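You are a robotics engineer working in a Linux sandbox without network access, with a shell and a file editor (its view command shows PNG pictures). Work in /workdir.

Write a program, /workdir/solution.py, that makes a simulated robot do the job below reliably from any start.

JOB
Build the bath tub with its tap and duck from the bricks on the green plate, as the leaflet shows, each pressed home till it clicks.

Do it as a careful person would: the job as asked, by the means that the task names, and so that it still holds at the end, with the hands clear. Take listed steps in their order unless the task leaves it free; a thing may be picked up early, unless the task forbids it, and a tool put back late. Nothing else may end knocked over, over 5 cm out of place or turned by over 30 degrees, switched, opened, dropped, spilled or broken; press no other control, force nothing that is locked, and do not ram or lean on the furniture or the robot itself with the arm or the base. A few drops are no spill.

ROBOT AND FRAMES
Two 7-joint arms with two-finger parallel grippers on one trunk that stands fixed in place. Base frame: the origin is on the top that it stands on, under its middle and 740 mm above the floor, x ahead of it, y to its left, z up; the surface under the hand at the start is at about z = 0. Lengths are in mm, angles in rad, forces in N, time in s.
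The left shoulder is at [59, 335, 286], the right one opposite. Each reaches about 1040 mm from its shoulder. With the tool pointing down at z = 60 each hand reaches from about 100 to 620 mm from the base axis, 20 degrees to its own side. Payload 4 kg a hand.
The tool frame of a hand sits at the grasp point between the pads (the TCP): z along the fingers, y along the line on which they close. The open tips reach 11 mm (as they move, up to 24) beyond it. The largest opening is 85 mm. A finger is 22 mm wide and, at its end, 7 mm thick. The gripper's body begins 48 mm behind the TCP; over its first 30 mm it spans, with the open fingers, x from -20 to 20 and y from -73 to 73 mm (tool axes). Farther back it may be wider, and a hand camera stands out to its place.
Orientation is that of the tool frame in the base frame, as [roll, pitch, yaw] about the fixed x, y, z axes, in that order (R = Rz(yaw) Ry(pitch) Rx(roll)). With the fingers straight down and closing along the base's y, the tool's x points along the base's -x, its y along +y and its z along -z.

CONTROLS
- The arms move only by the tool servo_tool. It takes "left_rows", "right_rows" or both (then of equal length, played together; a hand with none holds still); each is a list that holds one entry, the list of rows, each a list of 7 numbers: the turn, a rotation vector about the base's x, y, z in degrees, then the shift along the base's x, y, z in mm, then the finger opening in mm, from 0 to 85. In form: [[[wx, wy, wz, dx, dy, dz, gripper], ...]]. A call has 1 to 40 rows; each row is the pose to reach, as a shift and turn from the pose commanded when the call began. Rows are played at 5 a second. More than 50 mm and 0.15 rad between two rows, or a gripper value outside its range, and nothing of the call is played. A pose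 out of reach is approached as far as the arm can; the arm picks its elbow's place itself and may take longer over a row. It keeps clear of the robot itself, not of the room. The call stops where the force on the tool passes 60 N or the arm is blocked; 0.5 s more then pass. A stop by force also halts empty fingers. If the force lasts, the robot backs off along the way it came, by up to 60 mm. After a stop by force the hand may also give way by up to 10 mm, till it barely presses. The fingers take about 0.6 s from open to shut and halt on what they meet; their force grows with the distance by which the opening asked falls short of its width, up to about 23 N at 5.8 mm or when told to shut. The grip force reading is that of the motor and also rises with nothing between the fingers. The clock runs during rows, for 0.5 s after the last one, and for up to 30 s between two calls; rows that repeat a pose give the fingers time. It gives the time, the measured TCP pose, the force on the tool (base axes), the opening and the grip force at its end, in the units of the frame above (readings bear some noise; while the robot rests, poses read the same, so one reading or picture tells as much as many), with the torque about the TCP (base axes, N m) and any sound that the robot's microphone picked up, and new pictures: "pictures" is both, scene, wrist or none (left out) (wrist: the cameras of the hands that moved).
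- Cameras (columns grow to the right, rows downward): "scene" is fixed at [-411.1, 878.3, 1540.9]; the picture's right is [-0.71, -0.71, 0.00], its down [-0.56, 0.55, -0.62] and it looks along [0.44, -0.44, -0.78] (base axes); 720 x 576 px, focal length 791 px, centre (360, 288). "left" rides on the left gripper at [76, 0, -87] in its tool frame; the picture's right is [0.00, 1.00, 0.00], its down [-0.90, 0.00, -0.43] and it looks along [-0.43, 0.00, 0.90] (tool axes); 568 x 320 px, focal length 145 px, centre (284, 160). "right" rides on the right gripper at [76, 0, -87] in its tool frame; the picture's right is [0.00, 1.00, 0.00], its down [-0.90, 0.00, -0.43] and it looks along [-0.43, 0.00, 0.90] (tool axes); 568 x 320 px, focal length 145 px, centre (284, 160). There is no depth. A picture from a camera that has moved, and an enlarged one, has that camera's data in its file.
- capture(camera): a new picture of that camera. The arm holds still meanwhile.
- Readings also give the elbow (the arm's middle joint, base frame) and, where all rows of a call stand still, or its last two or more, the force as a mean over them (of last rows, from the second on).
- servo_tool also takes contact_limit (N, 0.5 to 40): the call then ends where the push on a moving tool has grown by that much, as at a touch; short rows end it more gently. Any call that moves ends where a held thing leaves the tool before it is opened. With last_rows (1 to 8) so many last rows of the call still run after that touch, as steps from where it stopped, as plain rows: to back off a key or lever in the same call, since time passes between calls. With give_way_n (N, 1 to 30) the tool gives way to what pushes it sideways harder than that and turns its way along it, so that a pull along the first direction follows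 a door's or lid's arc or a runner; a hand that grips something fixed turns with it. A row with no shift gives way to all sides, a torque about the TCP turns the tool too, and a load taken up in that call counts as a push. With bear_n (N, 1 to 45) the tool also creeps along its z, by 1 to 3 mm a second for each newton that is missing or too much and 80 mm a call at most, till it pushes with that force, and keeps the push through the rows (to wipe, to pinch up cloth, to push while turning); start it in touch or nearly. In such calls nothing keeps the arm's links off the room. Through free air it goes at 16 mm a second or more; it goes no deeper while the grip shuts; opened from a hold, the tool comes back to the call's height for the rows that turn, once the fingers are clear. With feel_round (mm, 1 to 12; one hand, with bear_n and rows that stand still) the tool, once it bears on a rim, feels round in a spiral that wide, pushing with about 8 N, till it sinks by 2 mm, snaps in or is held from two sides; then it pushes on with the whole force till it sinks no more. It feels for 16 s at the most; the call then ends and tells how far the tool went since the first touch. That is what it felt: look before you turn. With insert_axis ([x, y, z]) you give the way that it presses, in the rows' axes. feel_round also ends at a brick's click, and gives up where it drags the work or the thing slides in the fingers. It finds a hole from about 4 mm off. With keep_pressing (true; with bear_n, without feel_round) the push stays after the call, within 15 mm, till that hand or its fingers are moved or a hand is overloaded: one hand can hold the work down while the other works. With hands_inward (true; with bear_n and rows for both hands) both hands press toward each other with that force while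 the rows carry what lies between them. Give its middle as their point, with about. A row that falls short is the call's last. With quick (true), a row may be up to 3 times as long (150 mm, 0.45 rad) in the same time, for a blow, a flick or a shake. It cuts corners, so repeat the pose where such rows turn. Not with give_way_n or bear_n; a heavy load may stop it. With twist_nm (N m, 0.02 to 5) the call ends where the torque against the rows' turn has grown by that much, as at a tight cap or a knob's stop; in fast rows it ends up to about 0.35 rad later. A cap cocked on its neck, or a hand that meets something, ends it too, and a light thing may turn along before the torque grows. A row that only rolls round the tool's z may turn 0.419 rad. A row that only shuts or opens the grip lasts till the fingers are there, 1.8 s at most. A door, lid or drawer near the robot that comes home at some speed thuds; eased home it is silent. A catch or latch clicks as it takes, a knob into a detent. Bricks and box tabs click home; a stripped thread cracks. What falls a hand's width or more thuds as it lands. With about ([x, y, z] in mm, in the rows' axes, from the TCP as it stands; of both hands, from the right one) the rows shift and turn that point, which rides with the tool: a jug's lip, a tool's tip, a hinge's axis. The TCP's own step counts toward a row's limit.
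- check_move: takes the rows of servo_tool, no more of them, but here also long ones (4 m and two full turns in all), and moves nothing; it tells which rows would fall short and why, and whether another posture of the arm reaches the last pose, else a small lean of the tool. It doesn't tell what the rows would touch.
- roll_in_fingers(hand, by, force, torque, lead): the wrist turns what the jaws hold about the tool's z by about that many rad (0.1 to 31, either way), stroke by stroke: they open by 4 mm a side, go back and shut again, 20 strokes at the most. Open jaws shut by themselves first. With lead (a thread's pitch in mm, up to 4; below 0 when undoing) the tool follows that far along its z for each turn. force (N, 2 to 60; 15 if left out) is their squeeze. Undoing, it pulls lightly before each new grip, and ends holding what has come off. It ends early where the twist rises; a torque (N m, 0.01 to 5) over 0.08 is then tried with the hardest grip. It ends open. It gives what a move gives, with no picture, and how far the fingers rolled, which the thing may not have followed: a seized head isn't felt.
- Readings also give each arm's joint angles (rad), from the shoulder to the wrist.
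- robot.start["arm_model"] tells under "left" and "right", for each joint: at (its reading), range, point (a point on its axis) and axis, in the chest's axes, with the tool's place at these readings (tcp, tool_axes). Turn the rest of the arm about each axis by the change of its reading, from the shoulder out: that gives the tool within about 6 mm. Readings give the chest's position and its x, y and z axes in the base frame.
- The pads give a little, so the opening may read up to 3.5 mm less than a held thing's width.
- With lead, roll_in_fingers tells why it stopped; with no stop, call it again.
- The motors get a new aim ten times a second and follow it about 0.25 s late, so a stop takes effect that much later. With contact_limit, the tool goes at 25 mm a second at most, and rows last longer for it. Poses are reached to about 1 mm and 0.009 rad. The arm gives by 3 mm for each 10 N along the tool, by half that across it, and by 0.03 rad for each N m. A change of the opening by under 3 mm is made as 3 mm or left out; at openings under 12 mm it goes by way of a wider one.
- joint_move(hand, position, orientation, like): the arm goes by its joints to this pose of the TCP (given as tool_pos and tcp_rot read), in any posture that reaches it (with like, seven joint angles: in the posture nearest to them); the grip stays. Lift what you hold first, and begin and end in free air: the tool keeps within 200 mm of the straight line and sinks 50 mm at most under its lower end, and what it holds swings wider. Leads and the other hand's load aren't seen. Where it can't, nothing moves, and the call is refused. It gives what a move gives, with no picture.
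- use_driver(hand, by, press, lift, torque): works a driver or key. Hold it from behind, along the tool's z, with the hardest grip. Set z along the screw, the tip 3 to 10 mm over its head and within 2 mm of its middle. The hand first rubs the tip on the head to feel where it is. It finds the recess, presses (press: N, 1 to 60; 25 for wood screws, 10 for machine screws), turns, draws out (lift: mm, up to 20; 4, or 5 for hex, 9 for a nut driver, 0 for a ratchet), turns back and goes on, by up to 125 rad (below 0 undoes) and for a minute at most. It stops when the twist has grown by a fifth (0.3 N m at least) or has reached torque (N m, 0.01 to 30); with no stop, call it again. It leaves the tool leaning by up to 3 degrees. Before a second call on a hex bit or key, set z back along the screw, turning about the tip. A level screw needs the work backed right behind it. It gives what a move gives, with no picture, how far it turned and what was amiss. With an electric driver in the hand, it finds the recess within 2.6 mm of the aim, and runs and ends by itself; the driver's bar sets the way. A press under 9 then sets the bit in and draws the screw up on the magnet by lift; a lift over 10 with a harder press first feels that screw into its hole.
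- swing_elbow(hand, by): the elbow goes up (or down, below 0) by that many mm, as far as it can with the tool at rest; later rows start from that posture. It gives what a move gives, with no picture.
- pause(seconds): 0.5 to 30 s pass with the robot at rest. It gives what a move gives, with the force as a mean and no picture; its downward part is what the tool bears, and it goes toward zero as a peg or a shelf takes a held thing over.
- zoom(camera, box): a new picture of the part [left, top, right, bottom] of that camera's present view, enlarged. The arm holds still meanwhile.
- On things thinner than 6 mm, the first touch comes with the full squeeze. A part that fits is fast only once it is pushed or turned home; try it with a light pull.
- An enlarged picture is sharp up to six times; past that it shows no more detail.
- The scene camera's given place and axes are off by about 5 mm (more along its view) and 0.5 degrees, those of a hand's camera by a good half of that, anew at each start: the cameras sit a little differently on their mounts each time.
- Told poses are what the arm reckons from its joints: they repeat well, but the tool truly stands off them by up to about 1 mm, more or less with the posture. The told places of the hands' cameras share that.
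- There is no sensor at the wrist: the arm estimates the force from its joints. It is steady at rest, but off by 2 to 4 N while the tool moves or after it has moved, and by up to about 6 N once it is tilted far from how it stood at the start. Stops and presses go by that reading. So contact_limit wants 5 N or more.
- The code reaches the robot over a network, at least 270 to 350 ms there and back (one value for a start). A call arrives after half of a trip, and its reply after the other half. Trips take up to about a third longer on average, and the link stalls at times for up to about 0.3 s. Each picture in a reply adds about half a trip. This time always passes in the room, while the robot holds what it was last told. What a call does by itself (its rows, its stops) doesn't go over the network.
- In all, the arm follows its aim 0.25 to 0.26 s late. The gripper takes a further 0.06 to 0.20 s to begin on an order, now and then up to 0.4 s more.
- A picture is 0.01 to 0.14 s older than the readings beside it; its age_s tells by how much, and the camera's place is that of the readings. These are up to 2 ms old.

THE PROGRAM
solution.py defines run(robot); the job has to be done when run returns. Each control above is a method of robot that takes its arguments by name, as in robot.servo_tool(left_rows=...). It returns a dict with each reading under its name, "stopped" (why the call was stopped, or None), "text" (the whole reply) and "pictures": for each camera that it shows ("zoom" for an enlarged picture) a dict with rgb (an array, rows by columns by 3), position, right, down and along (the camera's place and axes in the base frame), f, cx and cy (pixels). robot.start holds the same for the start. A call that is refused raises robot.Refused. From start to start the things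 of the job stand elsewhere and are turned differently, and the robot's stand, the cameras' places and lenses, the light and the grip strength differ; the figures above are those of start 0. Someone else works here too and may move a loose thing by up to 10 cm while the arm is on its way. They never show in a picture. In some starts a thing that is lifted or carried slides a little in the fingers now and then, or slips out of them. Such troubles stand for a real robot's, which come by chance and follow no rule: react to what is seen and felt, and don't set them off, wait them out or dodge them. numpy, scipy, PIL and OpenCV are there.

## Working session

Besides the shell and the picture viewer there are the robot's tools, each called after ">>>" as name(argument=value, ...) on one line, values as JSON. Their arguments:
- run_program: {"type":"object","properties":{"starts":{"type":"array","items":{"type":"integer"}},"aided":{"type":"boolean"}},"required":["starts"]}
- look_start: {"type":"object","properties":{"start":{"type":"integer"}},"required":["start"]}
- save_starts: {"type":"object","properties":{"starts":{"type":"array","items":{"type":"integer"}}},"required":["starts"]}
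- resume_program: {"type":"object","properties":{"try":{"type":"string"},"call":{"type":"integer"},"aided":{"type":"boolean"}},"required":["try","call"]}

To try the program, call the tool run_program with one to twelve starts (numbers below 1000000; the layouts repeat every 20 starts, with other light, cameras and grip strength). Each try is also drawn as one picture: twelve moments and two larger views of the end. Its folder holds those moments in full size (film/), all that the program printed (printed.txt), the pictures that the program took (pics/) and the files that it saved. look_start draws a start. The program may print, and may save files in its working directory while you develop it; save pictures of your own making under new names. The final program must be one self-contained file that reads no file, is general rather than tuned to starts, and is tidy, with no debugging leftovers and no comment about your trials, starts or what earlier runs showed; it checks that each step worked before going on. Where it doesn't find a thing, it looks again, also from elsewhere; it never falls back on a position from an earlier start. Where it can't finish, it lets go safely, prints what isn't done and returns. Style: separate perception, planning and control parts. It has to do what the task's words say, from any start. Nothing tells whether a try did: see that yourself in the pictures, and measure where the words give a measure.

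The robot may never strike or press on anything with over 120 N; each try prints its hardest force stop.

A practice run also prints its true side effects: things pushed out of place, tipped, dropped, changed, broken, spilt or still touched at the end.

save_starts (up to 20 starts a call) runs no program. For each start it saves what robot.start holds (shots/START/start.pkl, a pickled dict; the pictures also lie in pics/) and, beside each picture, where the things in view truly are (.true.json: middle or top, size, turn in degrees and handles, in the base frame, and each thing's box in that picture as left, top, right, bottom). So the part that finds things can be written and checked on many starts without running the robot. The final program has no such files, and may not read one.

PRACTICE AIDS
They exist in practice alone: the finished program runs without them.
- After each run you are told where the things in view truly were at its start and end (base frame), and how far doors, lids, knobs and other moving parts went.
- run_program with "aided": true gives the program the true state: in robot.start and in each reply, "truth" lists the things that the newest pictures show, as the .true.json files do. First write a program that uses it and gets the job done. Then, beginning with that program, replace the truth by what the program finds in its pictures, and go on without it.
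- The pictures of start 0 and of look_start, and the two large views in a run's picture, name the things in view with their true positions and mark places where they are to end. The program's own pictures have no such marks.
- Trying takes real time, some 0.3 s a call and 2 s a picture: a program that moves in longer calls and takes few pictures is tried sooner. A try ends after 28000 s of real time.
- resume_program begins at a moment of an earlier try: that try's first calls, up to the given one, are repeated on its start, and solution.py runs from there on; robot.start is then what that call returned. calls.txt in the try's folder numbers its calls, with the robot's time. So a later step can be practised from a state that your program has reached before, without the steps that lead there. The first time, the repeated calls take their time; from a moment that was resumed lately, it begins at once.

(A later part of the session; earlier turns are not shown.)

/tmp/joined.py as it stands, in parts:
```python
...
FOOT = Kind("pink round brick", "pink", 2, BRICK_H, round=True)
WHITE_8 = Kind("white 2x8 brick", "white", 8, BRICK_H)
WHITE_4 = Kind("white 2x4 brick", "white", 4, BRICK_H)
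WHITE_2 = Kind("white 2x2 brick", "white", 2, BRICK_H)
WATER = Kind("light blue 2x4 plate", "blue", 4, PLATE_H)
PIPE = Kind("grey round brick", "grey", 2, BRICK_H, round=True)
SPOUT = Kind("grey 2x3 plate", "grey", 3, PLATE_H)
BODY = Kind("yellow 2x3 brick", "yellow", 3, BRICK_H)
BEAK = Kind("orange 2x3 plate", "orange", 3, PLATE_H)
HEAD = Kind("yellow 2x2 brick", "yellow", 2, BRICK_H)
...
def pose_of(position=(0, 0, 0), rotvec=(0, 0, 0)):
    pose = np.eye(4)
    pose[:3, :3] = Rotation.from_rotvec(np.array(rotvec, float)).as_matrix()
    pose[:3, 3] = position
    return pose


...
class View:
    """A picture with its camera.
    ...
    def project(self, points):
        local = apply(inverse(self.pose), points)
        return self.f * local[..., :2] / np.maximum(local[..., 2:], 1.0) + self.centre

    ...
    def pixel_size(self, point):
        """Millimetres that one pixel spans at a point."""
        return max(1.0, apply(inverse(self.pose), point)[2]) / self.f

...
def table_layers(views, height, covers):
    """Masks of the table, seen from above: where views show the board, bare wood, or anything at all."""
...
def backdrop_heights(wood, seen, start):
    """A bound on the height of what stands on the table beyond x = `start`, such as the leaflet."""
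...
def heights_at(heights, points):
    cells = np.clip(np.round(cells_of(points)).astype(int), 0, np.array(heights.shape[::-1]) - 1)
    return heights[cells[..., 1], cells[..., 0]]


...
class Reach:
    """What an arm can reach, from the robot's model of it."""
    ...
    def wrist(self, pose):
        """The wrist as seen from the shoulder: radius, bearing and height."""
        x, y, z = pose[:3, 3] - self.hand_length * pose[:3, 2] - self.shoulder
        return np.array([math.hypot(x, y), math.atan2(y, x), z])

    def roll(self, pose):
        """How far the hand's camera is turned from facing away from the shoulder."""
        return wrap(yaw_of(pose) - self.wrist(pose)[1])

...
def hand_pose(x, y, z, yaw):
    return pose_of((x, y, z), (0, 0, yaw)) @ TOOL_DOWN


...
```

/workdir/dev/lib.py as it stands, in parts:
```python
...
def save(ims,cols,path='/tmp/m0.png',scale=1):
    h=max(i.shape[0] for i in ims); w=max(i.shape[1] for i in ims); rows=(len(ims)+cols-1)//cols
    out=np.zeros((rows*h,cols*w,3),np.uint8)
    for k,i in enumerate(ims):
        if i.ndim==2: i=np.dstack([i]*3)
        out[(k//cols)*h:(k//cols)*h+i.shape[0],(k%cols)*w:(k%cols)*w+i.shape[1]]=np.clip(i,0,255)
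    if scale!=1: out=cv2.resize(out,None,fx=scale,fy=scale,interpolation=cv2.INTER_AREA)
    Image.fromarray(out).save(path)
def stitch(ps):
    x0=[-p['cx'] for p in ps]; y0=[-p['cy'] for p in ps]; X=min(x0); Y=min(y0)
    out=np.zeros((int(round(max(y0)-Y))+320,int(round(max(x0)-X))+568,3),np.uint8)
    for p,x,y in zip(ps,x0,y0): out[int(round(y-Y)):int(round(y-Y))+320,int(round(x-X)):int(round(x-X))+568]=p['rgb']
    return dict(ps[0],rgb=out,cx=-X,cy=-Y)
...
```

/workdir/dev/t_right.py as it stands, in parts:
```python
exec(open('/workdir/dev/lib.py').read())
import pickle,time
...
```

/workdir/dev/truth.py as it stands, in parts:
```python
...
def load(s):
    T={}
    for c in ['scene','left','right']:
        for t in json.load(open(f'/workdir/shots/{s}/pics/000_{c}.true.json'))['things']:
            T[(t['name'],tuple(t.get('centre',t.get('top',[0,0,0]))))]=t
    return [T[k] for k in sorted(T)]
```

>>> run_program(starts=[103,105,108,110,111,113], aided=true)

```text
start 103: the program ran to its end; ended at 619 s after 289 calls; force stops 0; side effects: none; picture: runs/020_start103/film.png
truly, at the start (base frame, mm): green base plate middle [323.0, 24.0, 11.0], turned -91.0 degrees; pink round brick middle [352.0, 414.0, 12.0], turned -123.0 degrees; pink round brick middle [272.0, -157.0, 18.0], turned 97.0 degrees; white two-by-eight brick middle [428.0, -248.0, 18.0], turned -129.0 degrees; white two-by-four brick middle [317.0, 234.0, 18.0], turned 92.0 degrees; white two-by-two brick middle [344.0, 151.0, 18.0], turned -84.0 degrees; white two-by-four brick middle [336.0, -357.0, 18.0], turned 75.0 degrees; light blue two-by-four building plate middle [184.0, -170.0, 5.0], turned 96.0 degrees; light blue two-by-four building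 plate middle [450.0, 309.0, 11.0], turned 91.0 degrees; grey round brick middle [236.0, 94.0, 18.0], turned 138.0 degrees; grey round brick middle [328.0, -257.0, 18.0], turned -168.0 degrees; grey two-by-three building plate middle [203.0, 270.0, 9.0], turned -46.0 degrees; yellow two-by-three brick middle [303.0, 335.0, 18.0], turned 62.0 degrees; orange two-by-three building plate middle [214.0, -250.0, 9.0], turned -80.0 degrees; purple t-shirt middle [626.0, -272.0, 31.0], its own corners (two of the hem, then the upper outer ends) [[594.0, -283.0, 9.0], [620.0, -290.0, 1.0], [684.0, -358.0, 1.0], [599.0, -172.0, 2.0]], the middle of its top edge [670.0, -255.0, 2.0], 21% lying open; brick tub leaflet middle [620.0, 301.0, 133.0], turned -93.0 degrees
truly, at the end (base frame, mm): green base plate middle [323.0, 24.0, 11.0], turned -91.0 degrees; pink round brick middle [421.0, -75.0, 22.0], turned 6.0 degrees; pink round brick middle [335.0, -175.0, 18.0], turned 101.0 degrees; white two-by-eight brick middle [451.0, -293.0, 22.0], turned 107.0 degrees; white two-by-four brick middle [388.0, 242.0, 18.0], turned -134.0 degrees; white two-by-two brick middle [419.0, 151.0, 20.0], turned 78.0 degrees; white two-by-four brick middle [371.0, -234.0, 18.0], turned 136.0 degrees; light blue two-by-four building plate middle [140.0, -31.0, 5.0], turned 90.0 degrees; light blue two-by-four building plate middle [458.0, 178.0, 11.0], turned -7.0 degrees; grey round brick middle [345.0, -142.0, 18.0], turned 129.0 degrees; grey round brick middle [327.0, -261.0, 18.0], turned -167.0 degrees; grey two-by-three building plate middle [396.0, -15.0, 12.0], turned 19.0 degrees; yellow two-by-three brick middle [403.0, 333.0, 18.0], turned 98.0 degrees; orange two-by-three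 building plate middle [341.0, -45.0, 22.0], turned -93.0 degrees; yellow two-by-two brick middle [129.0, 80.0, 12.0], turned -114.0 degrees; play board middle [360.0, 0.0, 3.0], turned -90.0 degrees

start 105: the program ran to its end; ended at 590 s after 261 calls; force stops 0; side effects: tub is still touched; picture: runs/020_start105/film.png
truly, at the start (base frame, mm): green base plate middle [372.0, 132.0, 11.0], turned -165.0 degrees; pink round brick middle [319.0, 552.0, 12.0], turned -82.0 degrees; pink round brick middle [201.0, -25.0, 12.0], turned -103.0 degrees; white two-by-eight brick middle [418.0, -116.0, 18.0], turned -156.0 degrees; white two-by-four brick middle [439.0, 335.0, 18.0], turned 85.0 degrees; white two-by-two brick middle [385.0, 259.0, 18.0], turned 2.0 degrees; white two-by-four brick middle [273.0, -329.0, 12.0], turned -135.0 degrees; light blue two-by-four building plate middle [189.0, -85.0, 5.0], turned -16.0 degrees; light blue two-by-four building plate middle [449.0, 424.0, 11.0], turned -161.0 degrees; grey round brick middle [272.0, 265.0, 18.0], turned -89.0 degrees; grey round brick middle [264.0, -204.0, 18.0], turned 79.0 degrees; grey two-by-three building plate middle [172.0, 424.0, 5.0], turned 8.0 degrees; yellow two-by-three brick middle [364.0, 408.0, 18.0], turned -153.0 degrees; orange two-by-three building plate middle [269.0, -156.0, 11.0], turned 2.0 degrees; yellow two-by-two brick middle [185.0, 260.0, 12.0], turned -70.0 degrees; brick tub leaflet middle [618.0, 433.0, 133.0], turned -90.0 degrees
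truly, at the end (base frame, mm): green base plate middle [372.0, 132.0, 11.0], turned -165.0 degrees; pink round brick middle [325.0, 6.0, 18.0], turned -112.0 degrees; pink round brick middle [60.0, 14.0, 19.0], turned -90.0 degrees; white two-by-eight brick middle [402.0, 185.0, 26.0], turned 91.0 degrees; white two-by-four brick middle [407.0, 42.0, 18.0], turned 178.0 degrees; white two-by-two brick middle [350.0, 229.0, 22.0], turned -178.0 degrees; white two-by-four brick middle [373.0, -211.0, 22.0], turned -15.0 degrees; light blue two-by-four building plate middle [189.0, -85.0, 5.0], turned -16.0 degrees; light blue two-by-four building plate middle [328.0, -45.0, 11.0], turned 155.0 degrees; grey round brick middle [294.0, 15.0, 18.0], turned -102.0 degrees; grey round brick middle [264.0, -204.0, 18.0], turned 79.0 degrees; grey two-by-three building plate middle [416.0, -49.0, 11.0], turned -52.0 degrees; yellow two-by-three brick middle [260.0, -29.0, 30.0], turned 7.0 degrees; orange two-by-three building plate middle [354.0, 72.0, 23.0], turned -169.0 degrees; yellow two-by-two brick middle [394.0, 81.0, 23.0], turned 6.0 degrees; play board middle [360.0, 100.0, 3.0], turned -90.0 degrees

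start 108: the program ran to its end; ended at 657 s after 315 calls; force stops 0; side effects: none; picture: runs/020_start108/film.png
truly, at the start (base frame, mm): green base plate middle [367.0, -10.0, 11.0], turned 136.0 degrees; pink round brick middle [299.0, 447.0, 12.0], turned -177.0 degrees; pink round brick middle [252.0, -184.0, 18.0], turned -10.0 degrees; white two-by-eight brick middle [388.0, -313.0, 18.0], turned 85.0 degrees; white two-by-four brick middle [372.0, 250.0, 18.0], turned -179.0 degrees; white two-by-two brick middle [369.0, 149.0, 18.0], turned 30.0 degrees; white two-by-four brick middle [246.0, -245.0, 18.0], turned 26.0 degrees; light blue two-by-four building plate middle [318.0, -186.0, 11.0], turned 91.0 degrees; light blue two-by-four building plate middle [450.0, 309.0, 11.0], turned 91.0 degrees; grey round brick middle [203.0, -59.0, 12.0], turned -123.0 degrees; grey round brick middle [297.0, -361.0, 16.0], turned -147.0 degrees; grey two-by-three building plate middle [161.0, 288.0, 5.0], turned 38.0 degrees; yellow two-by-three brick middle [405.0, 422.0, 12.0], turned -9.0 degrees; orange two-by-three building plate middle [211.0, -364.0, 9.0], turned 178.0 degrees; yellow two-by-two brick middle [212.0, 123.0, 15.0], turned 120.0 degrees; brick tub leaflet middle [611.0, 312.0, 133.0], turned -90.0 degrees
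truly, at the end (base frame, mm): green base plate middle [339.0, -68.0, 11.0], turned 136.0 degrees; pink round brick middle [305.0, -35.0, 24.0], turned 136.0 degrees; pink round brick middle [374.0, -102.0, 24.0], turned 46.0 degrees; white two-by-eight brick middle [339.0, -68.0, 43.0], turned 136.0 degrees; white two-by-four brick middle [368.0, 210.0, 22.0], turned -2.0 degrees; white two-by-two brick middle [91.0, -113.0, 16.0], turned -58.0 degrees; white two-by-four brick middle [426.0, 52.0, 22.0], turned 57.0 degrees; light blue two-by-four building plate middle [214.0, -364.0, 9.0], turned 34.0 degrees; light blue two-by-four building plate middle [322.0, 15.0, 20.0], turned -114.0 degrees; grey round brick middle [203.0, -59.0, 12.0], turned -123.0 degrees; grey round brick middle [371.0, -232.0, 18.0], turned 102.0 degrees; grey two-by-three building plate middle [264.0, 128.0, 11.0], turned 96.0 degrees; yellow two-by-three brick middle [317.0, 108.0, 18.0], turned -63.0 degrees; orange two-by-three building plate middle [414.0, -68.0, 18.0], turned -89.0 degrees; yellow two-by-two brick middle [173.0, 53.0, 16.0], turned 100.0 degrees; play board middle [360.0, 0.0, 3.0], turned -90.0 degrees

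start 110: the program ran to its end; ended at 690 s after 357 calls; force stops 0; side effects: none; picture: runs/020_start110/film.png
truly, at the start (base frame, mm): green base plate middle [376.0, 6.0, 11.0], turned 10.0 degrees; pink round brick middle [351.0, 390.0, 12.0], turned 76.0 degrees; pink round brick middle [249.0, -136.0, 18.0], turned 166.0 degrees; white two-by-eight brick middle [472.0, -209.0, 18.0], turned -86.0 degrees; white two-by-four brick middle [376.0, 155.0, 18.0], turned 99.0 degrees; white two-by-two brick middle [302.0, 157.0, 18.0], turned -74.0 degrees; white two-by-four brick middle [348.0, -350.0, 18.0], turned -121.0 degrees; light blue two-by-four building plate middle [257.0, -190.0, 11.0], turned -168.0 degrees; light blue two-by-four building plate middle [469.0, 319.0, 11.0], turned -102.0 degrees; grey round brick middle [206.0, 36.0, 12.0], turned 78.0 degrees; grey round brick middle [237.0, -421.0, 12.0], turned 1.0 degrees; grey two-by-three building plate middle [160.0, 348.0, 5.0], turned 80.0 degrees; yellow two-by-three brick middle [382.0, 316.0, 18.0], turned 91.0 degrees; orange two-by-three building plate middle [257.0, -256.0, 11.0], turned 138.0 degrees; yellow two-by-two brick middle [251.0, 138.0, 18.0], turned 1.0 degrees; brick tub leaflet middle [622.0, 312.0, 133.0], turned -88.0 degrees
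truly, at the end (base frame, mm): green base plate middle [373.0, 8.0, 11.0], turned 10.0 degrees; pink round brick middle [421.0, 16.0, 24.0], turned 10.0 degrees; pink round brick middle [326.0, 0.0, 24.0], turned 100.0 degrees; white two-by-eight brick middle [373.0, 8.0, 43.0], turned 10.0 degrees; white two-by-four brick middle [326.0, 0.0, 63.0], turned -170.0 degrees; white two-by-two brick middle [301.0, 194.0, 22.0], turned 169.0 degrees; white two-by-four brick middle [455.0, -224.0, 22.0], turned 27.0 degrees; light blue two-by-four building plate middle [421.0, 77.0, 15.0], turned -175.0 degrees; light blue two-by-four building plate middle [386.0, -104.0, 11.0], turned 166.0 degrees; grey round brick middle [212.0, 66.0, 16.0], turned -175.0 degrees; grey round brick middle [373.0, -237.0, 18.0], turned 29.0 degrees; grey two-by-three building plate middle [374.0, 227.0, 11.0], turned -5.0 degrees; yellow two-by-three brick middle [421.0, -19.0, 28.0], turned -170.0 degrees; orange two-by-three building plate middle [257.0, -256.0, 11.0], turned 138.0 degrees; yellow two-by-two brick middle [42.0, 58.0, 12.0], turned -71.0 degrees; play board middle [360.0, 0.0, 3.0], turned -90.0 degrees

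start 111: the program crashed; ended at 509 s after 232 calls; force stops 0; side effects: none; picture: runs/020_start111/film.png
truly, at the start (base frame, mm): green base plate middle [332.0, 2.0, 11.0], turned 31.0 degrees; pink round brick middle [322.0, 339.0, 18.0], turned 14.0 degrees; pink round brick middle [181.0, -128.0, 12.0], turned 77.0 degrees; white two-by-eight brick middle [397.0, -197.0, 18.0], turned 86.0 degrees; white two-by-four brick middle [340.0, 177.0, 18.0], turned -75.0 degrees; white two-by-two brick middle [400.0, 154.0, 18.0], turned 89.0 degrees; white two-by-four brick middle [252.0, -218.0, 18.0], turned -105.0 degrees; light blue two-by-four building plate middle [292.0, -128.0, 11.0], turned 1.0 degrees; light blue two-by-four building plate middle [459.0, 333.0, 11.0], turned 121.0 degrees; grey round brick middle [186.0, -38.0, 12.0], turned -66.0 degrees; grey round brick middle [312.0, -264.0, 18.0], turned -88.0 degrees; grey two-by-three building plate middle [242.0, 299.0, 11.0], turned -129.0 degrees; yellow two-by-three brick middle [403.0, 405.0, 12.0], turned 11.0 degrees; orange two-by-three building plate middle [358.0, -356.0, 11.0], turned 7.0 degrees; yellow two-by-two brick middle [211.0, 135.0, 15.0], turned -68.0 degrees; brick tub leaflet middle [622.0, 337.0, 133.0], turned -92.0 degrees
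truly, at the end (base frame, mm): green base plate middle [332.0, 4.0, 11.0], turned 31.0 degrees; pink round brick middle [291.0, -21.0, 24.0], turned 31.0 degrees; pink round brick middle [374.0, 29.0, 24.0], turned 31.0 degrees; white two-by-eight brick middle [332.0, 4.0, 43.0], turned -149.0 degrees; white two-by-four brick middle [374.0, 29.0, 63.0], turned 31.0 degrees; white two-by-two brick middle [445.0, 159.0, 22.0], turned -76.0 degrees; white two-by-four brick middle [231.0, -94.0, 22.0], turned 46.0 degrees; light blue two-by-four building plate middle [292.0, -128.0, 11.0], turned 1.0 degrees; light blue two-by-four building plate middle [427.0, 264.0, 11.0], turned -176.0 degrees; grey round brick middle [97.0, 4.0, 12.0], turned -43.0 degrees; grey round brick middle [373.0, 29.0, 90.0], turned 30.0 degrees; grey two-by-three building plate middle [334.0, 245.0, 11.0], turned 171.0 degrees; yellow two-by-three brick middle [322.0, 196.0, 18.0], turned -22.0 degrees; orange two-by-three building plate middle [396.0, -206.0, 11.0], turned 58.0 degrees; yellow two-by-two brick middle [193.0, 49.0, 16.0], turned -36.0 degrees; play board middle [360.0, 0.0, 3.0], turned -90.0 degrees
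Traceback (most recent call last):
  File "solution.py", line 1945, in run
    job.go_to_lookouts(*lookout)
    ~~~~~~~~~~~~~~~~~~^^^^^^^^^^
  File "solution.py", line 1461, in go_to_lookouts
    self.move(arm, hand_pose(x, side * y, z, side * yaw))
    ~~~~~~~~~^^^^^^^^^^^^^^^^^^^^^^^^^^^^^^^^^^^^^^^^^^^^
  File "solution.py", line 1438, in move
    raise Setback(f"the {arm.side} arm did not get to its goal")
<run_path>.Setback: the right arm did not get to its goal

start 113: the program ran to its end; ended at 510 s after 270 calls; force stops 1, the hardest at 80 N; side effects: none; picture: runs/020_start113/film.png
truly, at the start (base frame, mm): green base plate middle [358.0, 15.0, 11.0], turned 88.0 degrees; pink round brick middle [389.0, 431.0, 12.0], turned -78.0 degrees; pink round brick middle [180.0, -177.0, 12.0], turned -102.0 degrees; white two-by-eight brick middle [391.0, -322.0, 18.0], turned -179.0 degrees; white two-by-four brick middle [334.0, 186.0, 18.0], turned 6.0 degrees; white two-by-two brick middle [413.0, 180.0, 18.0], turned -18.0 degrees; white two-by-four brick middle [265.0, -374.0, 16.0], turned -19.0 degrees; light blue two-by-four building plate middle [357.0, -128.0, 11.0], turned -88.0 degrees; light blue two-by-four building plate middle [468.0, 355.0, 11.0], turned -28.0 degrees; grey round brick middle [230.0, -77.0, 18.0], turned -100.0 degrees; grey round brick middle [309.0, -266.0, 18.0], turned 124.0 degrees; grey two-by-three building plate middle [183.0, 263.0, 5.0], turned 105.0 degrees; yellow two-by-three brick middle [313.0, 336.0, 18.0], turned 84.0 degrees; orange two-by-three building plate middle [202.0, -241.0, 5.0], turned -94.0 degrees; yellow two-by-two brick middle [212.0, 122.0, 16.0], turned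 64.0 degrees; play board middle [360.0, 0.0, 3.0], turned -90.0 degrees
truly, at the end (base frame, mm): green base plate middle [357.0, 16.0, 11.0], turned 88.0 degrees; pink round brick middle [358.0, 64.0, 24.0], turned -92.0 degrees; pink round brick middle [355.0, -32.0, 24.0], turned 178.0 degrees; white two-by-eight brick middle [357.0, 16.0, 43.0], turned -92.0 degrees; white two-by-four brick middle [298.0, 158.0, 18.0], turned -139.0 degrees; white two-by-two brick middle [397.0, 126.0, 19.0], turned -16.0 degrees; white two-by-four brick middle [265.0, -374.0, 16.0], turned -19.0 degrees; light blue two-by-four building plate middle [316.0, 72.0, 36.0], turned 120.0 degrees; light blue two-by-four building plate middle [468.0, 355.0, 11.0], turned -28.0 degrees; grey round brick middle [230.0, -77.0, 18.0], turned -100.0 degrees; grey round brick middle [309.0, -266.0, 18.0], turned 125.0 degrees; grey two-by-three building plate middle [139.0, 48.0, 5.0], turned 55.0 degrees; yellow two-by-three brick middle [344.0, -96.0, 19.0], turned -175.0 degrees; orange two-by-three building plate middle [165.0, -330.0, 5.0], turned -87.0 degrees; yellow two-by-two brick middle [277.0, 88.0, 18.0], turned 158.0 degrees; play board middle [360.0, 0.0, 3.0], turned -90.0 degrees
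```

```bash
cd /workdir; for s in 103 105 108 110 111 113; do echo "== $s"; grep -B1 "SETBACK\|stopped in.*force\|blocked" runs/020_start$s/log.txt | grep -v "^--" | cut -c1-330 | tail -12; done
```

```text
== 103
[22 44s p12]   . r 6r [-7.9, -1.2, -104.7] -> [315.9, 21.2, 45.1] yaw53.3 t0.1 F[ 1.6 -0.1  2.2] o0.0 g19.7   
[23 45s p12]   . r 9r [0.5, -0.2, -21.6] -> [316.4, 21.2, 40.2] yaw53.3 t0.1 F[ 1.9 -0.4  1.5] o0.0 g19.5 stopped in row 4 (right hand): the force on the tool changed by as much as was asked; the commanded pose now lies on the row's line, as far along as the tool got  
[38 83s p18]   . l 5r [-0.9, -1.8, -99.7] -> [321.6, 21.8, 50.1] yaw-49.6 t0.4 F[-1.   0.3  0.7] o0.0 g19.3   
[39 85s p18]   . l 9r [0.1, -0.0, -21.8] -> [321.5, 21.5, 40.5] yaw-49.6 t0.2 F[-0.3 -0.5  1.7] o0.0 g19.9 stopped in row 6 (left hand): the force on the tool changed by as much as was asked; the commanded pose now lies on the row's line, as far along as the tool got  
[67 141s p32]   . r 3r [0.5, 0.1, -25.4] -> [335.0, -269.4, 56.1] yaw-55.6 t40.1 F[ 2.3 -0.3 -0.4] o45.6 g0.2   
[68 143s p32]   . r 6r [-0.3, 0.4, -23.9] -> [335.1, -268.5, 45.1] yaw-55.6 t40.0 F[ 2.2 -0.8 -0.1] o45.6 g0.1 stopped in row 4 (right hand): the force on the tool changed by as much as was asked; the commanded pose now lies on the row's line, as far along as the tool got  
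[69 144s p32]   . r 2r [-0.4, -0.5, 11.1] -> [334.2, -269.1, 56.6] yaw-55.1 t40.0 F[ 1.9 -0.2 -1.4] o45.6 g0.1   
[69 144s p32] SETBACK in pick : the fingers did not get down to the grey round brick
[97 232s p32]   . r 3r [-0.3, 0.4, 24.1] -> [268.1, -141.2, 58.5] yaw96.9 t39.9 F[ 1.4  1.7 -0.2] o46.9 g0.0   
[97 232s p32] SETBACK in pick : the fingers did not get hold of the pink round brick
[124 308s p32]   . l 12r [17.5, -140.6, -98.4] -> [392.3, -207.6, 128.7] yaw80.4 t40.4 F[-1.1  1.  -0.1] o31.6 g23.3   
[125 310s p32]   . l 4r [-0.3, 0.0, -39.6] -> [391.8, -208.0, 110.0] yaw80.8 t40.4 F[-2.   2.3 -0.1] o31.6 g24.4 stopped in row 3 (left hand): the force on the tool changed by as much as was asked; the commanded pose now lies on the row's line, as far along as the tool got  
== 105
[23 52s p12]   . r 6r [2.9, 4.4, -102.6] -> [370.7, 131.6, 46.8] yaw56.1 t0.2 F[-1.   0.1  0.2] o0.0 g19.4   
[24 54s p12]   . r 9r [0.1, -0.5, -21.9] -> [370.6, 130.9, 40.0] yaw56.1 t0.2 F[-0.4  0.1  1. ] o0.0 g14.3 stopped in row 5 (right hand): the force on the tool changed by as much as was asked; the commanded pose now lies on the row's line, as far along as the tool got  
[38 90s p18]   . l 6r [-3.8, -1.4, -103.9] -> [367.9, 130.8, 46.4] yaw-32.7 t0.0 F[ 1.4  3.5 -0.1] o0.0 g17.8   
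[39 92s p18]   . l 9r [0.2, 0.2, -21.8] -> [368.4, 130.2, 40.4] yaw-32.7 t0.0 F[1.8 3.  1.3] o0.0 g18.3 stopped in row 4 (left hand): the force on the tool changed by as much as was asked; the commanded pose now lies on the row's line, as far along as the tool got  
== 108
[22 44s p12]   . r 5r [-4.5, -4.7, -99.5] -> [365.8, -11.4, 50.3] yaw46.1 t0.1 F[0.7 1.9 0.7] o0.0 g24.6   
[23 46s p12]   . r 9r [0.0, 0.7, -21.8] -> [365.7, -10.4, 36.1] yaw46.4 t0.2 F[1.  1.8 2.3] o0.0 g24.8 stopped in row 7 (right hand): the force on the tool changed by as much as was asked; the commanded pose now lies on the row's line, as far along as the tool got  
[38 86s p18]   . l 6r [-21.2, -55.3, -93.4] -> [345.3, -66.4, 56.5] yaw-47.8 t0.4 F[-0.1  0.2  0.5] o0.0 g25.2   
[39 88s p18]   . l 9r [0.2, 0.8, -22.4] -> [346.1, -64.8, 40.5] yaw-48.1 t0.1 F[-0.4  0.7  2.8] o0.0 g25.0 stopped in row 8 (left hand): the force on the tool changed by as much as was asked; the commanded pose now lies on the row's line, as far along as the tool got  
[196 461s p56]   . l 24r [107.4, -147.7, 30.2] -> [277.1, 130.3, 78.3] yaw38.2 t50.0 F[-0.9  0.1  0.1] o47.5 g31.0   [1.6, 0.8, 0.1, 2.2, 0.8, 0.9, -2.9]
[197 463s p56]   . l 4r [0.1, -0.4, -39.7] -> [277.6, 130.5, 61.0] yaw38.2 t50.0 F[-1.5  0.1 -2. ] o47.5 g30.7 stopped in row 2 (left hand): the force on the tool changed by as much as was asked; the commanded pose now lies on the row's line, as far along as the tool got  
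== 110
[22 44s p12]   . r 5r [0.9, -1.2, -98.5] -> [375.2, 4.1, 50.9] yaw47.0 t0.1 F[-0.3  0.6 -0.1] o0.0 g20.9   
[23 47s p12]   . r 9r [0.2, 0.3, -21.9] -> [375.7, 4.8, 40.5] yaw47.0 t0.1 F[0.8 0.1 0.5] o0.0 g20.6 stopped in row 7 (right hand): the force on the tool changed by as much as was asked; the commanded pose now lies on the row's line, as far along as the tool got  
[38 85s p18]   . l 6r [-0.7, 1.4, -100.8] -> [375.3, 7.2, 49.3] yaw-45.5 t0.1 F[ 0.6 -0.7 -0.2] o0.0 g20.8   
[39 87s p18]   . l 9r [0.1, 0.3, -22.4] -> [375.3, 6.9, 40.1] yaw-45.5 t0.1 F[-1.  -1.5  0.3] o0.0 g21.3 stopped in row 6 (left hand): the force on the tool changed by as much as was asked; the commanded pose now lies on the row's line, as far along as the tool got  
[65 127s p34]   . l 3r [0.9, 0.3, 24.2] -> [350.6, 389.9, 54.0] yaw-14.0 t0.2 F[ 0.5 -0.9  0.4] o45.6 g0.0   
[65 127s p34] SETBACK in pick : the fingers did not get hold of the pink round brick
[208 390s p82]   . l 2r [0.4, -0.6, -5.1] -> [238.2, -238.5, 49.5] yaw-41.9 t70.3 F[-1.5 -0.1  1. ] o45.9 g0.0   
[208 390s p82] SETBACK in pick : the fingers did not get down to the orange 2x3 plate
== 111
[22 44s p12]   . r 5r [4.7, 3.8, -98.4] -> [332.6, 3.4, 52.0] yaw50.8 t0.2 F[ 0.8 -0.9 -0.7] o0.0 g17.7   
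[23 46s p12]   . r 9r [0.6, 0.3, -22.5] -> [333.0, 3.8, 40.0] yaw50.8 t0.3 F[0.6 0.7 1.1] o0.0 g17.1 stopped in row 7 (right hand): the force on the tool changed by as much as was asked; the commanded pose now lies on the row's line, as far along as the tool got  
[37 79s p18]   . l 6r [-2.2, 0.5, -106.2] -> [328.7, 2.6, 43.3] yaw-50.3 t0.4 F[-0.6 -0.5  1.2] o0.0 g16.7   
[38 81s p18]   . l 9r [0.7, 0.5, -21.6] -> [329.5, 2.6, 40.5] yaw-50.3 t0.4 F[-1.2  0.1  1.5] o0.0 g17.1 stopped in row 4 (left hand): the force on the tool changed by as much as was asked; the commanded pose now lies on the row's line, as far along as the tool got  
[210 443s p64]   . l 3r [-0.4, -0.1, -25.4] -> [265.0, -127.7, 49.5] yaw1.0 t70.1 F[-1.8 -1.5  4.1] o46.0 g0.1   
[211 444s p64]   . l 6r [0.2, 0.2, -24.4] -> [266.0, -127.3, 43.2] yaw0.8 t70.0 F[-2.6 -1.   2.3] o46.0 g0.2 stopped in row 4 (left hand): the force on the tool changed by as much as was asked; the commanded pose now lies on the row's line, as far along as the tool got  
[212 446s p64]   . l 2r [-0.8, -0.2, 5.9] -> [264.5, -127.7, 49.2] yaw0.3 t70.5 F[-2.3 -0.9  0.3] o46.0 g0.1   
[212 446s p64] SETBACK in pick : the fingers did not get down to the light blue 2x4 plate
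== 113
[22 44s p12]   . r 5r [1.7, 2.7, -96.2] -> [360.4, 14.5, 54.3] yaw48.8 t0.1 F[-0.9 -0.2 -0.8] o0.0 g31.4   
[23 46s p12]   . r 9r [0.4, 0.6, -22.2] -> [361.2, 15.3, 40.5] yaw48.8 t0.1 F[ 0.6 -0.1 -0.6] o0.0 g32.1 stopped in row 8 (right hand): the force on the tool changed by as much as was asked; the commanded pose now lies on the row's line, as far along as the tool got  
[37 81s p18]   . l 5r [-0.6, -3.5, -93.5] -> [358.1, 11.8, 56.2] yaw-46.6 t0.3 F[1.4 2.1 0.6] o0.0 g31.3   
[38 84s p18]   . l 9r [0.4, 0.3, -22.0] -> [358.0, 11.7, 40.7] yaw-46.1 t0.1 F[1.3 1.5 2.9] o0.0 g31.2 stopped in row 8 (left hand): the force on the tool changed by as much as was asked; the commanded pose now lies on the row's line, as far along as the tool got  
[144 256s p62]   . r 3r [-0.6, -1.1, 21.9] -> [212.8, -242.1, 46.2] yaw-3.5 t30.2 F[-1.7  1.9 -0.4] o62.4 g0.0   
[144 256s p62] SETBACK in pick : the fingers did not get hold of the orange 2x3 plate
[172 336s p62]   . l 5r [0.0, 0.0, 50.0] -> [350.2, 40.3, 190.2] yaw-116.0 t69.8 F[ 0.  -1.6  4.3] o78.0 g0.1   
[173 340s p62]   . l 29r [130.7, 405.6, -127.5] -> [565.0, 139.6, 95.7] yaw-74.8 t40.3 F[-1.4 -0.2  1.7] o78.7 g0.3 stopped in row 13 (left hand): the force on the tool passed its limit at 80 N (the readings are from after the stop); the commanded pose is now the measured one  [-0.5, 0.9, -0.9, 1.9, 0.2, 0.2, 1.1]
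```

```bash
cd /workdir; tail -22 runs/020_start111/log.txt | grep "^\[" | cut -c1-260; echo; awk -F'[][ ]' '$2>=203 && $2<=208' runs/020_start110/log.txt | cut -c1-230; awk -F'[][ ]' '$2>=207 && $2<=211' runs/020_start111/log.txt | cut -c1-200;  awk -F'[][ ]' '$2>=64 && $2<=67' runs/020_start103/log.txt | cut -c1-200; awk -F'[][ ]' '$2>=168 && $2<=176' runs/020_start113/log.txt | cut -c1-200
```

```text
[215 463s p64] pick
[216 465s p64]   . r 3r [-0.2, -0.3, -26.1] -> [317.3, -276.1, 56.0] yaw-64.9 t40.1 F[ 0.1  0.7 -1.2] o46.0 g0.0   
[217 467s p64]   . r 6r [0.0, 0.1, -23.8] -> [317.5, -276.1, 32.3] yaw-65.3 t40.2 F[1.  0.5 0.3] o46.0 g0.0   
[218 469s p64]   . r 2r [0.0, 0.0, 0.0] -> [317.6, -276.1, 32.5] yaw-65.3 t40.2 F[1.  0.4 0.5] o31.6 g20.3   
[219 470s p64]   . r 4r [-0.3, 0.1, 23.7] -> [316.9, -276.2, 56.4] yaw-64.9 t40.1 F[ 0.4  0.2 -0.8] o31.6 g20.5   
[219 470s p64] set down at [350.0, -240.0, 6.0] yaw-163.2 t0.0
[220 477s p64]   . r 27r [221.8, 186.7, 135.2] -> [538.3, -89.1, 191.3] yaw77.2 t47.2 F[ 1.5  1.2 -1.9] o32.0 g20.5   [-0.6, 0.9, -1.1, 1.9, 0.1, 0.4, 1.1]
[221 479s p64]   . r 9r [-158.5, 92.1, -40.5] -> [380.2, 2.8, 151.0] yaw113.8 t70.4 F[ 0.2  0.5 -0.1] o32.0 g21.0   
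[222 482s p64]   . r 4r [-0.4, 0.2, -40.2] -> [380.0, 3.0, 111.2] yaw113.7 t70.0 F[-0.2  1.9  0.2] o32.0 g20.7   
[222 482s p64] DROP grey round brick -0.35 1 [372.2, 19.8, 82.6] yaw-133.2 t0.0
[223 483s p64]   . r 2r [0.0, 0.0, 0.0] -> [380.1, 3.0, 111.3] yaw114.2 t70.0 F[0.5 2.4 0.5] o45.6 g0.0   
[224 485s p64]   . r 5r [0.0, 0.0, 50.0] -> [379.4, 2.7, 160.8] yaw114.3 t69.9 F[ 0.8  0.6 -1.6] o45.6 g0.0   
[225 492s p64]   . r 27r [-153.4, 140.7, -69.5] -> [226.1, 143.7, 91.2] yaw19.9 t30.2 F[ 0.1 -0.6 -0.4] o45.6 g0.1   [1.0, 1.0, -0.1, 1.1, -0.2, 1.5, -0.7]
[225 492s p64] pick
[226 494s p64]   . r 3r [-0.1, -0.3, -25.9] -> [226.4, 143.6, 65.2] yaw20.7 t30.2 F[ 0.4 -0.7 -1. ] o45.6 g0.1   
[227 496s p64]   . r 6r [-0.1, -1.0, -23.9] -> [226.7, 142.8, 41.5] yaw20.1 t30.1 F[ 0.6 -0.5  0.1] o45.6 g0.0   
[228 497s p64]   . r 2r [0.0, 0.0, 0.0] -> [226.8, 142.8, 41.8] yaw20.1 t30.1 F[ 0.7 -0.3  0.3] o31.6 g20.4   
[229 499s p64]   . r 4r [-0.8, 0.6, 23.5] -> [225.7, 143.1, 65.6] yaw20.2 t30.1 F[-0.2 -0.6 -1.6] o31.6 g21.0   
[229 499s p64] set down at [190.0, 60.0, 0.0] yaw-175.8 t0.0
[230 506s p64]   . r 20r [-63.5, -85.2, 19.9] -> [167.0, 85.6, 86.6] yaw5.4 t63.4 F[ 0.4  2.4 -1.7] o31.6 g20.9   [1.5, 1.1, -0.7, 1.9, 1.4, 1.8, -3.0]
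[231 508s p64]   . r 2r [0.0, 0.0, 0.0] -> [167.0, 85.6, 86.3] yaw5.4 t63.3 F[ 0.5  2.3 -1.7] o45.6 g0.1   
[232 509s p64]   . r 23r [122.0, -355.6, 257.7] -> [193.2, 87.7, 95.8] yaw5.1 t60.7 F[ 0.8  0.6 -1.3] o85.0 g0.1   [1.4, 1.1, -0.7, 1.9, 1.4, 1.7, -3.0]

[203 380s p82]   . l 2r [0.0, 0.0, 0.0] -> [427.2, -20.8, 119.7] yaw13.6 t70.2 F[-0.6 -1.8  0.1] o45.9 g0.1   
[204 382s p82]   . l 5r [0.0, 0.0, 50.0] -> [427.7, -20.6, 169.5] yaw13.6 t70.1 F[-0.4 -1.9 -0.8] o45.9 g0.1   
[205 386s p82]   . l 14r [-190.1, -217.1, -94.4] -> [237.8, -238.0, 75.0] yaw-41.9 t70.3 F[-1.1 -0.2 -0.4] o45.9 g0.0   [1.6, 1.1, -0.1, 2.1, 2.2, 1.3, -3.1]
[205 386s p82] pick
[206 388s p82]   . l 3r [-0.2, 0.3, -25.9] -> [237.2, -237.1, 54.0] yaw-41.8 t70.3 F[-1.   0.2  0.1] o45.9 g0.0   
[207 389s p82]   . l 7r [0.4, -0.6, -28.9] -> [237.2, -237.1, 54.2] yaw-41.9 t70.3 F[-0.8  0.1  0.3] o45.9 g0.1   
[208 390s p82]   . l 2r [0.4, -0.6, -5.1] -> [238.2, -238.5, 49.5] yaw-41.9 t70.3 F[-1.5 -0.1  1. ] o45.9 g0.0   
[208 390s p82] SETBACK in pick : the fingers did not get down to the orange 2x3 plate
[207 430s p64]   . joint_move right [248.9, -560.3, 329.5] yaw-48.9 t0.4 [-0.8, -0.0, 0.1, 1.8, 0.0, 1.4, 0.0] 
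[208 439s p64]   . l 40r [15.2, -687.8, -210.8] -> [264.6, -127.8, 119.1] yaw0.7 t70.6 F[-1.9 -2.1  2. ] o46.0 g0.0   [1.4, 1.1, -0.5, 1.7, 1.5, 1.7, -2.8]
[209 441s p64]   . l 4r [0.6, 0.3, -44.0] -> [265.6, -127.4, 74.5] yaw1.0 t70.1 F[-2.  -0.8  3. ] o46.0 g0.1   
[209 441s p64] pick
[210 443s p64]   . l 3r [-0.4, -0.1, -25.4] -> [265.0, -127.7, 49.5] yaw1.0 t70.1 F[-1.8 -1.5  4.1] o46.0 g0.1   
[211 444s p64]   . l 6r [0.2, 0.2, -24.4] -> [266.0, -127.3, 43.2] yaw0.8 t70.0 F[-2.6 -1.   2.3] o46.0 g0.2 stopped in row 4 (left hand): the force on the tool changed by as much as was asked; the co
[64 130s p32]   . r 2r [0.0, 0.0, 0.0] -> [347.9, -212.4, 119.6] yaw102.1 t48.3 F[2.6 0.2 0. ] o77.5 g0.1   
[65 137s p32]   . r 24r [-26.4, -101.7, -38.2] -> [322.0, -313.9, 82.0] yaw-43.9 t33.6 F[ 2.5 -0.3 -1.6] o45.6 g0.0   [-2.7, -1.1, -1.8, 2.0, -0.9, 1.7, 0.6]
[66 139s p32]   . r 4r [12.7, 44.9, 0.2] -> [334.2, -269.1, 81.6] yaw-55.0 t40.4 F[ 0.5 -0.3  0.4] o45.6 g0.0   
[66 139s p32] pick
[67 141s p32]   . r 3r [0.5, 0.1, -25.4] -> [335.0, -269.4, 56.1] yaw-55.6 t40.1 F[ 2.3 -0.3 -0.4] o45.6 g0.2   
[168 324s p62]   . l 4r [0.1, 0.4, 23.3] -> [345.9, -127.7, 50.7] yaw-178.4 t30.0 F[ 0.6 -0.2 -0.3] o63.6 g38.2   
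[168 324s p62] set down at [370.0, -160.0, 6.0] yaw91.7 t0.0
[169 330s p62]   . l 24r [4.2, 167.9, 129.0] -> [350.2, 40.4, 179.0] yaw-116.9 t70.4 F[ 1.5 -0.8  3.2] o63.6 g38.6   [-0.7, 1.4, -1.4, 1.9, 0.2, 0.8, 1.6]
[170 332s p62]   . l 4r [-0.1, -0.2, -39.3] -> [350.2, 40.3, 140.0] yaw-116.0 t69.9 F[ 0.3 -1.3  2.6] o63.6 g38.2   
[170 332s p62] DROP light blue 2x4 plate -0.35 1 [342.3, 24.6, 114.7] yaw-26.7 t0.0
[171 334s p62]   . l 2r [0.0, 0.0, 0.0] -> [350.2, 40.3, 140.1] yaw-116.0 t69.8 F[ 0.3 -1.2  2.6] o78.0 g0.0   
[172 336s p62]   . l 5r [0.0, 0.0, 50.0] -> [350.2, 40.3, 190.2] yaw-116.0 t69.8 F[ 0.  -1.6  4.3] o78.0 g0.1   
[173 340s p62]   . l 29r [130.7, 405.6, -127.5] -> [565.0, 139.6, 95.7] yaw-74.8 t40.3 F[-1.4 -0.2  1.7] o78.7 g0.3 stopped in row 13 (left hand): the force on the tool passed its limit at 80 N (the r
[174 346s p62]   . l 21r [-227.6, 46.8, -7.0] -> [336.0, 184.5, 87.6] yaw7.2 t39.9 F[0.9 0.4 3.2] o46.3 g0.1   [0.2, 0.8, -0.0, 1.7, -0.2, 1.3, -0.2]
[174 346s p62] pick
[175 348s p62]   . l 3r [1.4, 1.9, -24.9] -> [337.5, 186.3, 62.5] yaw5.6 t40.1 F[ 1.4 -0.4  3.8] o46.3 g0.1   
[176 350s p62]   . l 6r [-0.1, 0.1, -23.8] -> [337.8, 186.3, 39.0] yaw5.9 t39.7 F[ 2.8 -0.2  1.9] o46.3 g0.1   
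```

```bash
cd /workdir; cat >> dev/lib.py <<'E'
def unpack(d):
    v=View.__new__(View); v.__dict__.update(d); v.rgb=v.rgb.astype(np.float32); return v
NAMES={'pink round':FOOT,'white two-by-eight':WHITE_8,'white two-by-four':WHITE_4,'white two-by-two':WHITE_2,'light blue':WATER,'grey round':PIPE,'grey two-by-three':SPOUT,'yellow two-by-three':BODY,'orange':BEAK,'yellow two-by-two':HEAD}
def kind_of(t): return next((k for n,k in NAMES.items() if t['name'].startswith(n)),None)
def crop(views,point,half=60,out=200):
    v=views[0]; p=stitch([dict(rgb=w.rgb.astype(np.uint8),cx=w.centre[0]+.5,cy=w.centre[1]+.5) for w in views]); px=v.project(np.array(point,float))-v.centre+[p['cx'],p['cy']]
    s=half/v.pixel_size(np.array(point,float))*2/out
    return cv2.warpAffine(p['rgb'],np.array([[s,0,px[0]-s*out/2],[0,s,px[1]-s*out/2]]),(out,out),flags=cv2.WARP_INVERSE_MAP|cv2.INTER_LINEAR)
E
cat > /tmp/a.py <<'E'
exec(open('/workdir/dev/lib.py').read())
import pickle
ims=[]
for f in sorted(glob.glob('/workdir/runs/020_*/data.pkl')):
    D=pickle.load(open(f,'rb'))
    for t,looks in D['near']:
        if not looks: continue
        im=crop([unpack(d) for d in looks[0]],t['centre'],50,190).copy(); cv2.putText(im,f"{len(ims)} t{t['tilt']}",(2,14),0,.5,(255,255,0),1); ims.append(im)
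print(len(ims)); save(ims,7)
E
python /tmp/a.py
```

```text
43
```

View /tmp/m0.png

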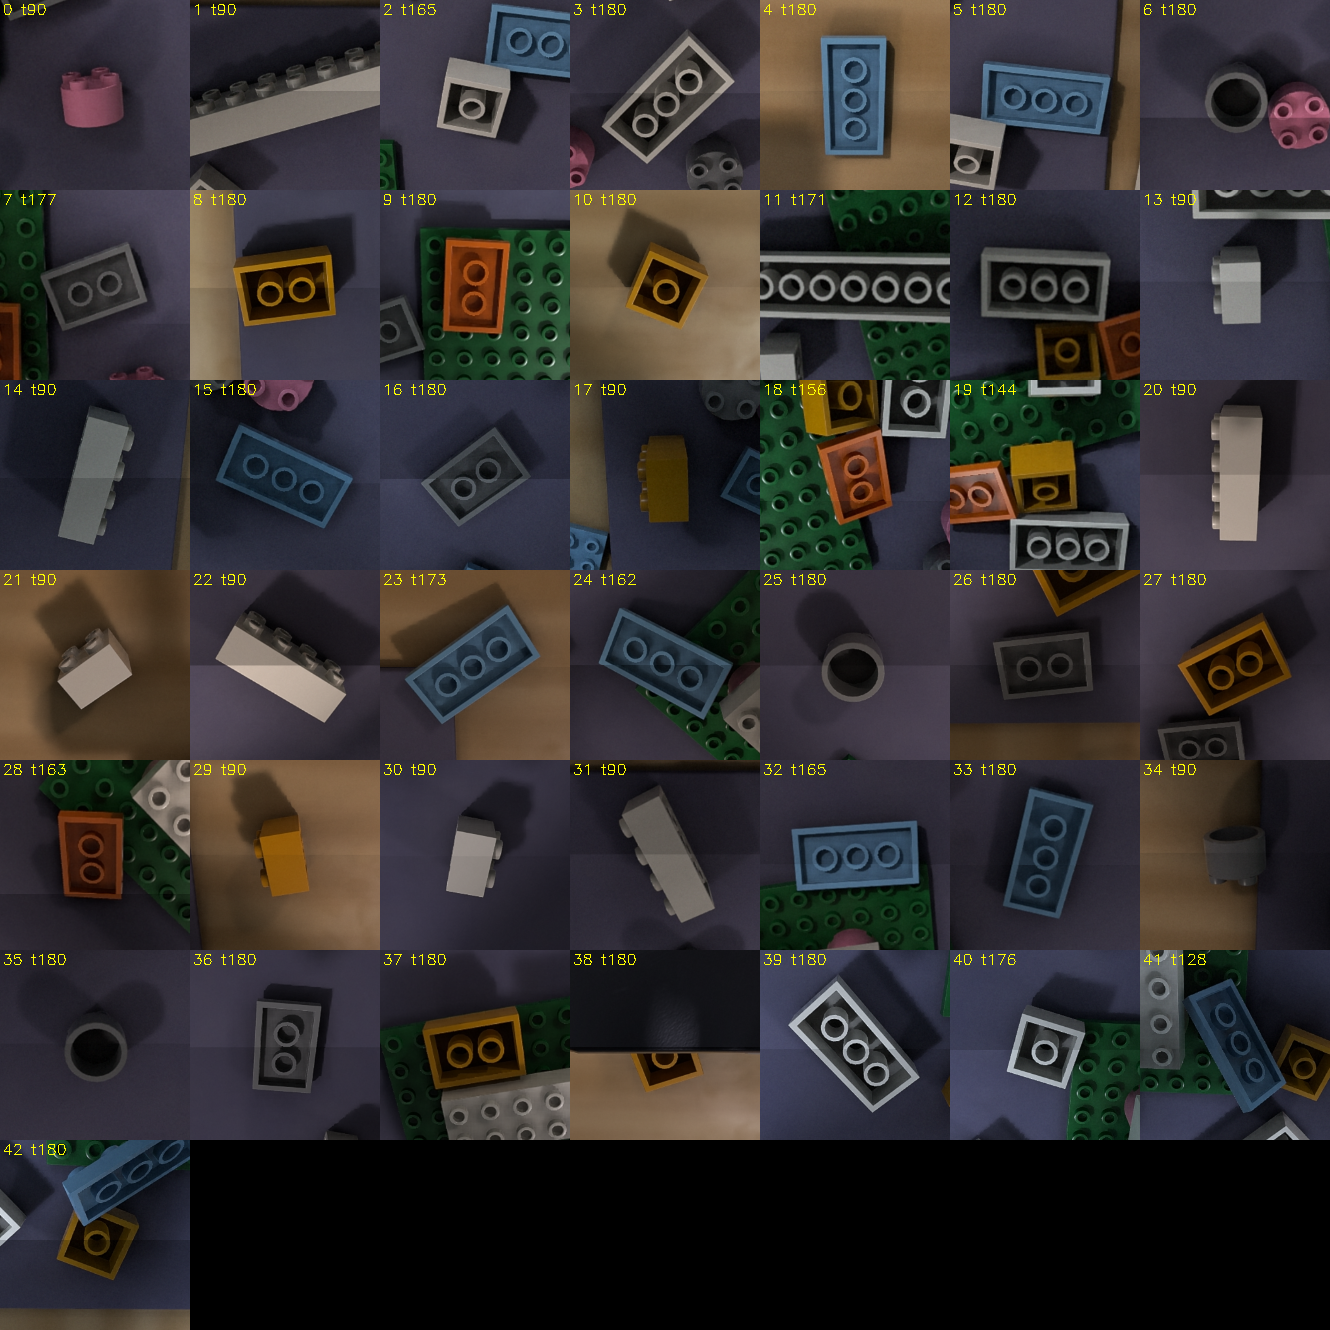

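```bash
cd /workdir; cat > /tmp/a.py <<'E'
exec(open('/workdir/dev/lib.py').read())
import pickle
D=pickle.load(open('/workdir/runs/020_start113/data.pkl','rb')); st=pickle.load(open('/workdir/shots/13/start.pkl','rb'))
print([ (t['name'][:12],t['centre'],t['size']) for t in D['truth'] if 'leaf' in t['name']])
wides=[unpack(s[0]) for s in D['shots'][:2]]
board,wood,seen=table_layers(wides,6,[]); bd=backdrop_heights(wood,seen,507)
class A: pass
a=A(); a.reach=Reach(st,'left'); a.opening=78; a.joints=[-0.7,1.4,-1.4,1.9,0.2,0.8,1.6]
a.pose=hand_pose(350.2,40.3,190.2,math.radians(-116))@pose_of(rotvec=(0,1.22,0))
print(a.pose.round(2), a.reach.wrist(a.pose), a.reach.roll(a.pose), a.reach.hand_length, a.reach.near,a.reach.far)
for y in range(60,220,20): print(y,[int(heights_at(bd,[x,y])) for x in range(520,660,20)])
E
python /tmp/a.py; grep SURVEY runs/020_start113/log.txt | cut -c1-200; python - <<'E'
import json,glob
for f in glob.glob('/workdir/shots/13/pics/*.true.json'):
    for t in json.load(open(f))['things']:
        if 'leaf' in t['name']: print(t)
E
```

```text
[]
[[-1.500e-01 -9.000e-01 -4.100e-01  3.502e+02]
 [-3.100e-01  4.400e-01 -8.400e-01  4.030e+01]
 [ 9.400e-01  0.000e+00 -3.400e-01  1.902e+02]
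 [ 0.000e+00  0.000e+00  0.000e+00  1.000e+00]] [ 4.18588918e+02 -6.82925213e-02  1.08584029e+01] -1.9562894110113733 309.50012924068386 259.2594790992213 719.1788701706522
60 [0, 0, 0, 0, 0, 0, 0]
80 [0, 0, 0, 0, 0, 0, 0]
100 [0, 0, 0, 0, 0, 0, 0]
120 [0, 0, 0, 0, 0, 0, 0]
140 [0, 0, 0, 0, 0, 0, 0]
160 [0, 0, 0, 0, 0, 0, 0]
180 [0, 0, 0, 0, 0, 0, 0]
200 [0, 0, 0, 0, 0, 0, 0]
[55 94s p32] SURVEY work [356.4, 15.1, 5.3] yaw-92.7 t0.0 board [[223.0, 361.0], [495.0, 361.0], [495.0, -359.0], [223.0, -359.0]] missing []
{'name': 'brick tub leaflet', 'centre': [625.0, 309.0, 133.0], 'size': [420.0, 193.0, 265.0], 'yaw': -91.0, 'tilt': 0, 'foot_top_z': [0.0, 265.0], 'box': [77, 214, 283, 436]}
{'name': 'brick tub leaflet', 'centre': [625.0, 309.0, 133.0], 'size': [420.0, 193.0, 265.0], 'yaw': -91.0, 'tilt': 0, 'foot_top_z': [0.0, 265.0], 'box': [442, 122, 568, 204]}
{'name': 'brick tub leaflet', 'centre': [625.0, 309.0, 133.0], 'size': [420.0, 193.0, 265.0], 'yaw': -91.0, 'tilt': 0, 'foot_top_z': [0.0, 265.0], 'box': [294, 118, 568, 265]}
```

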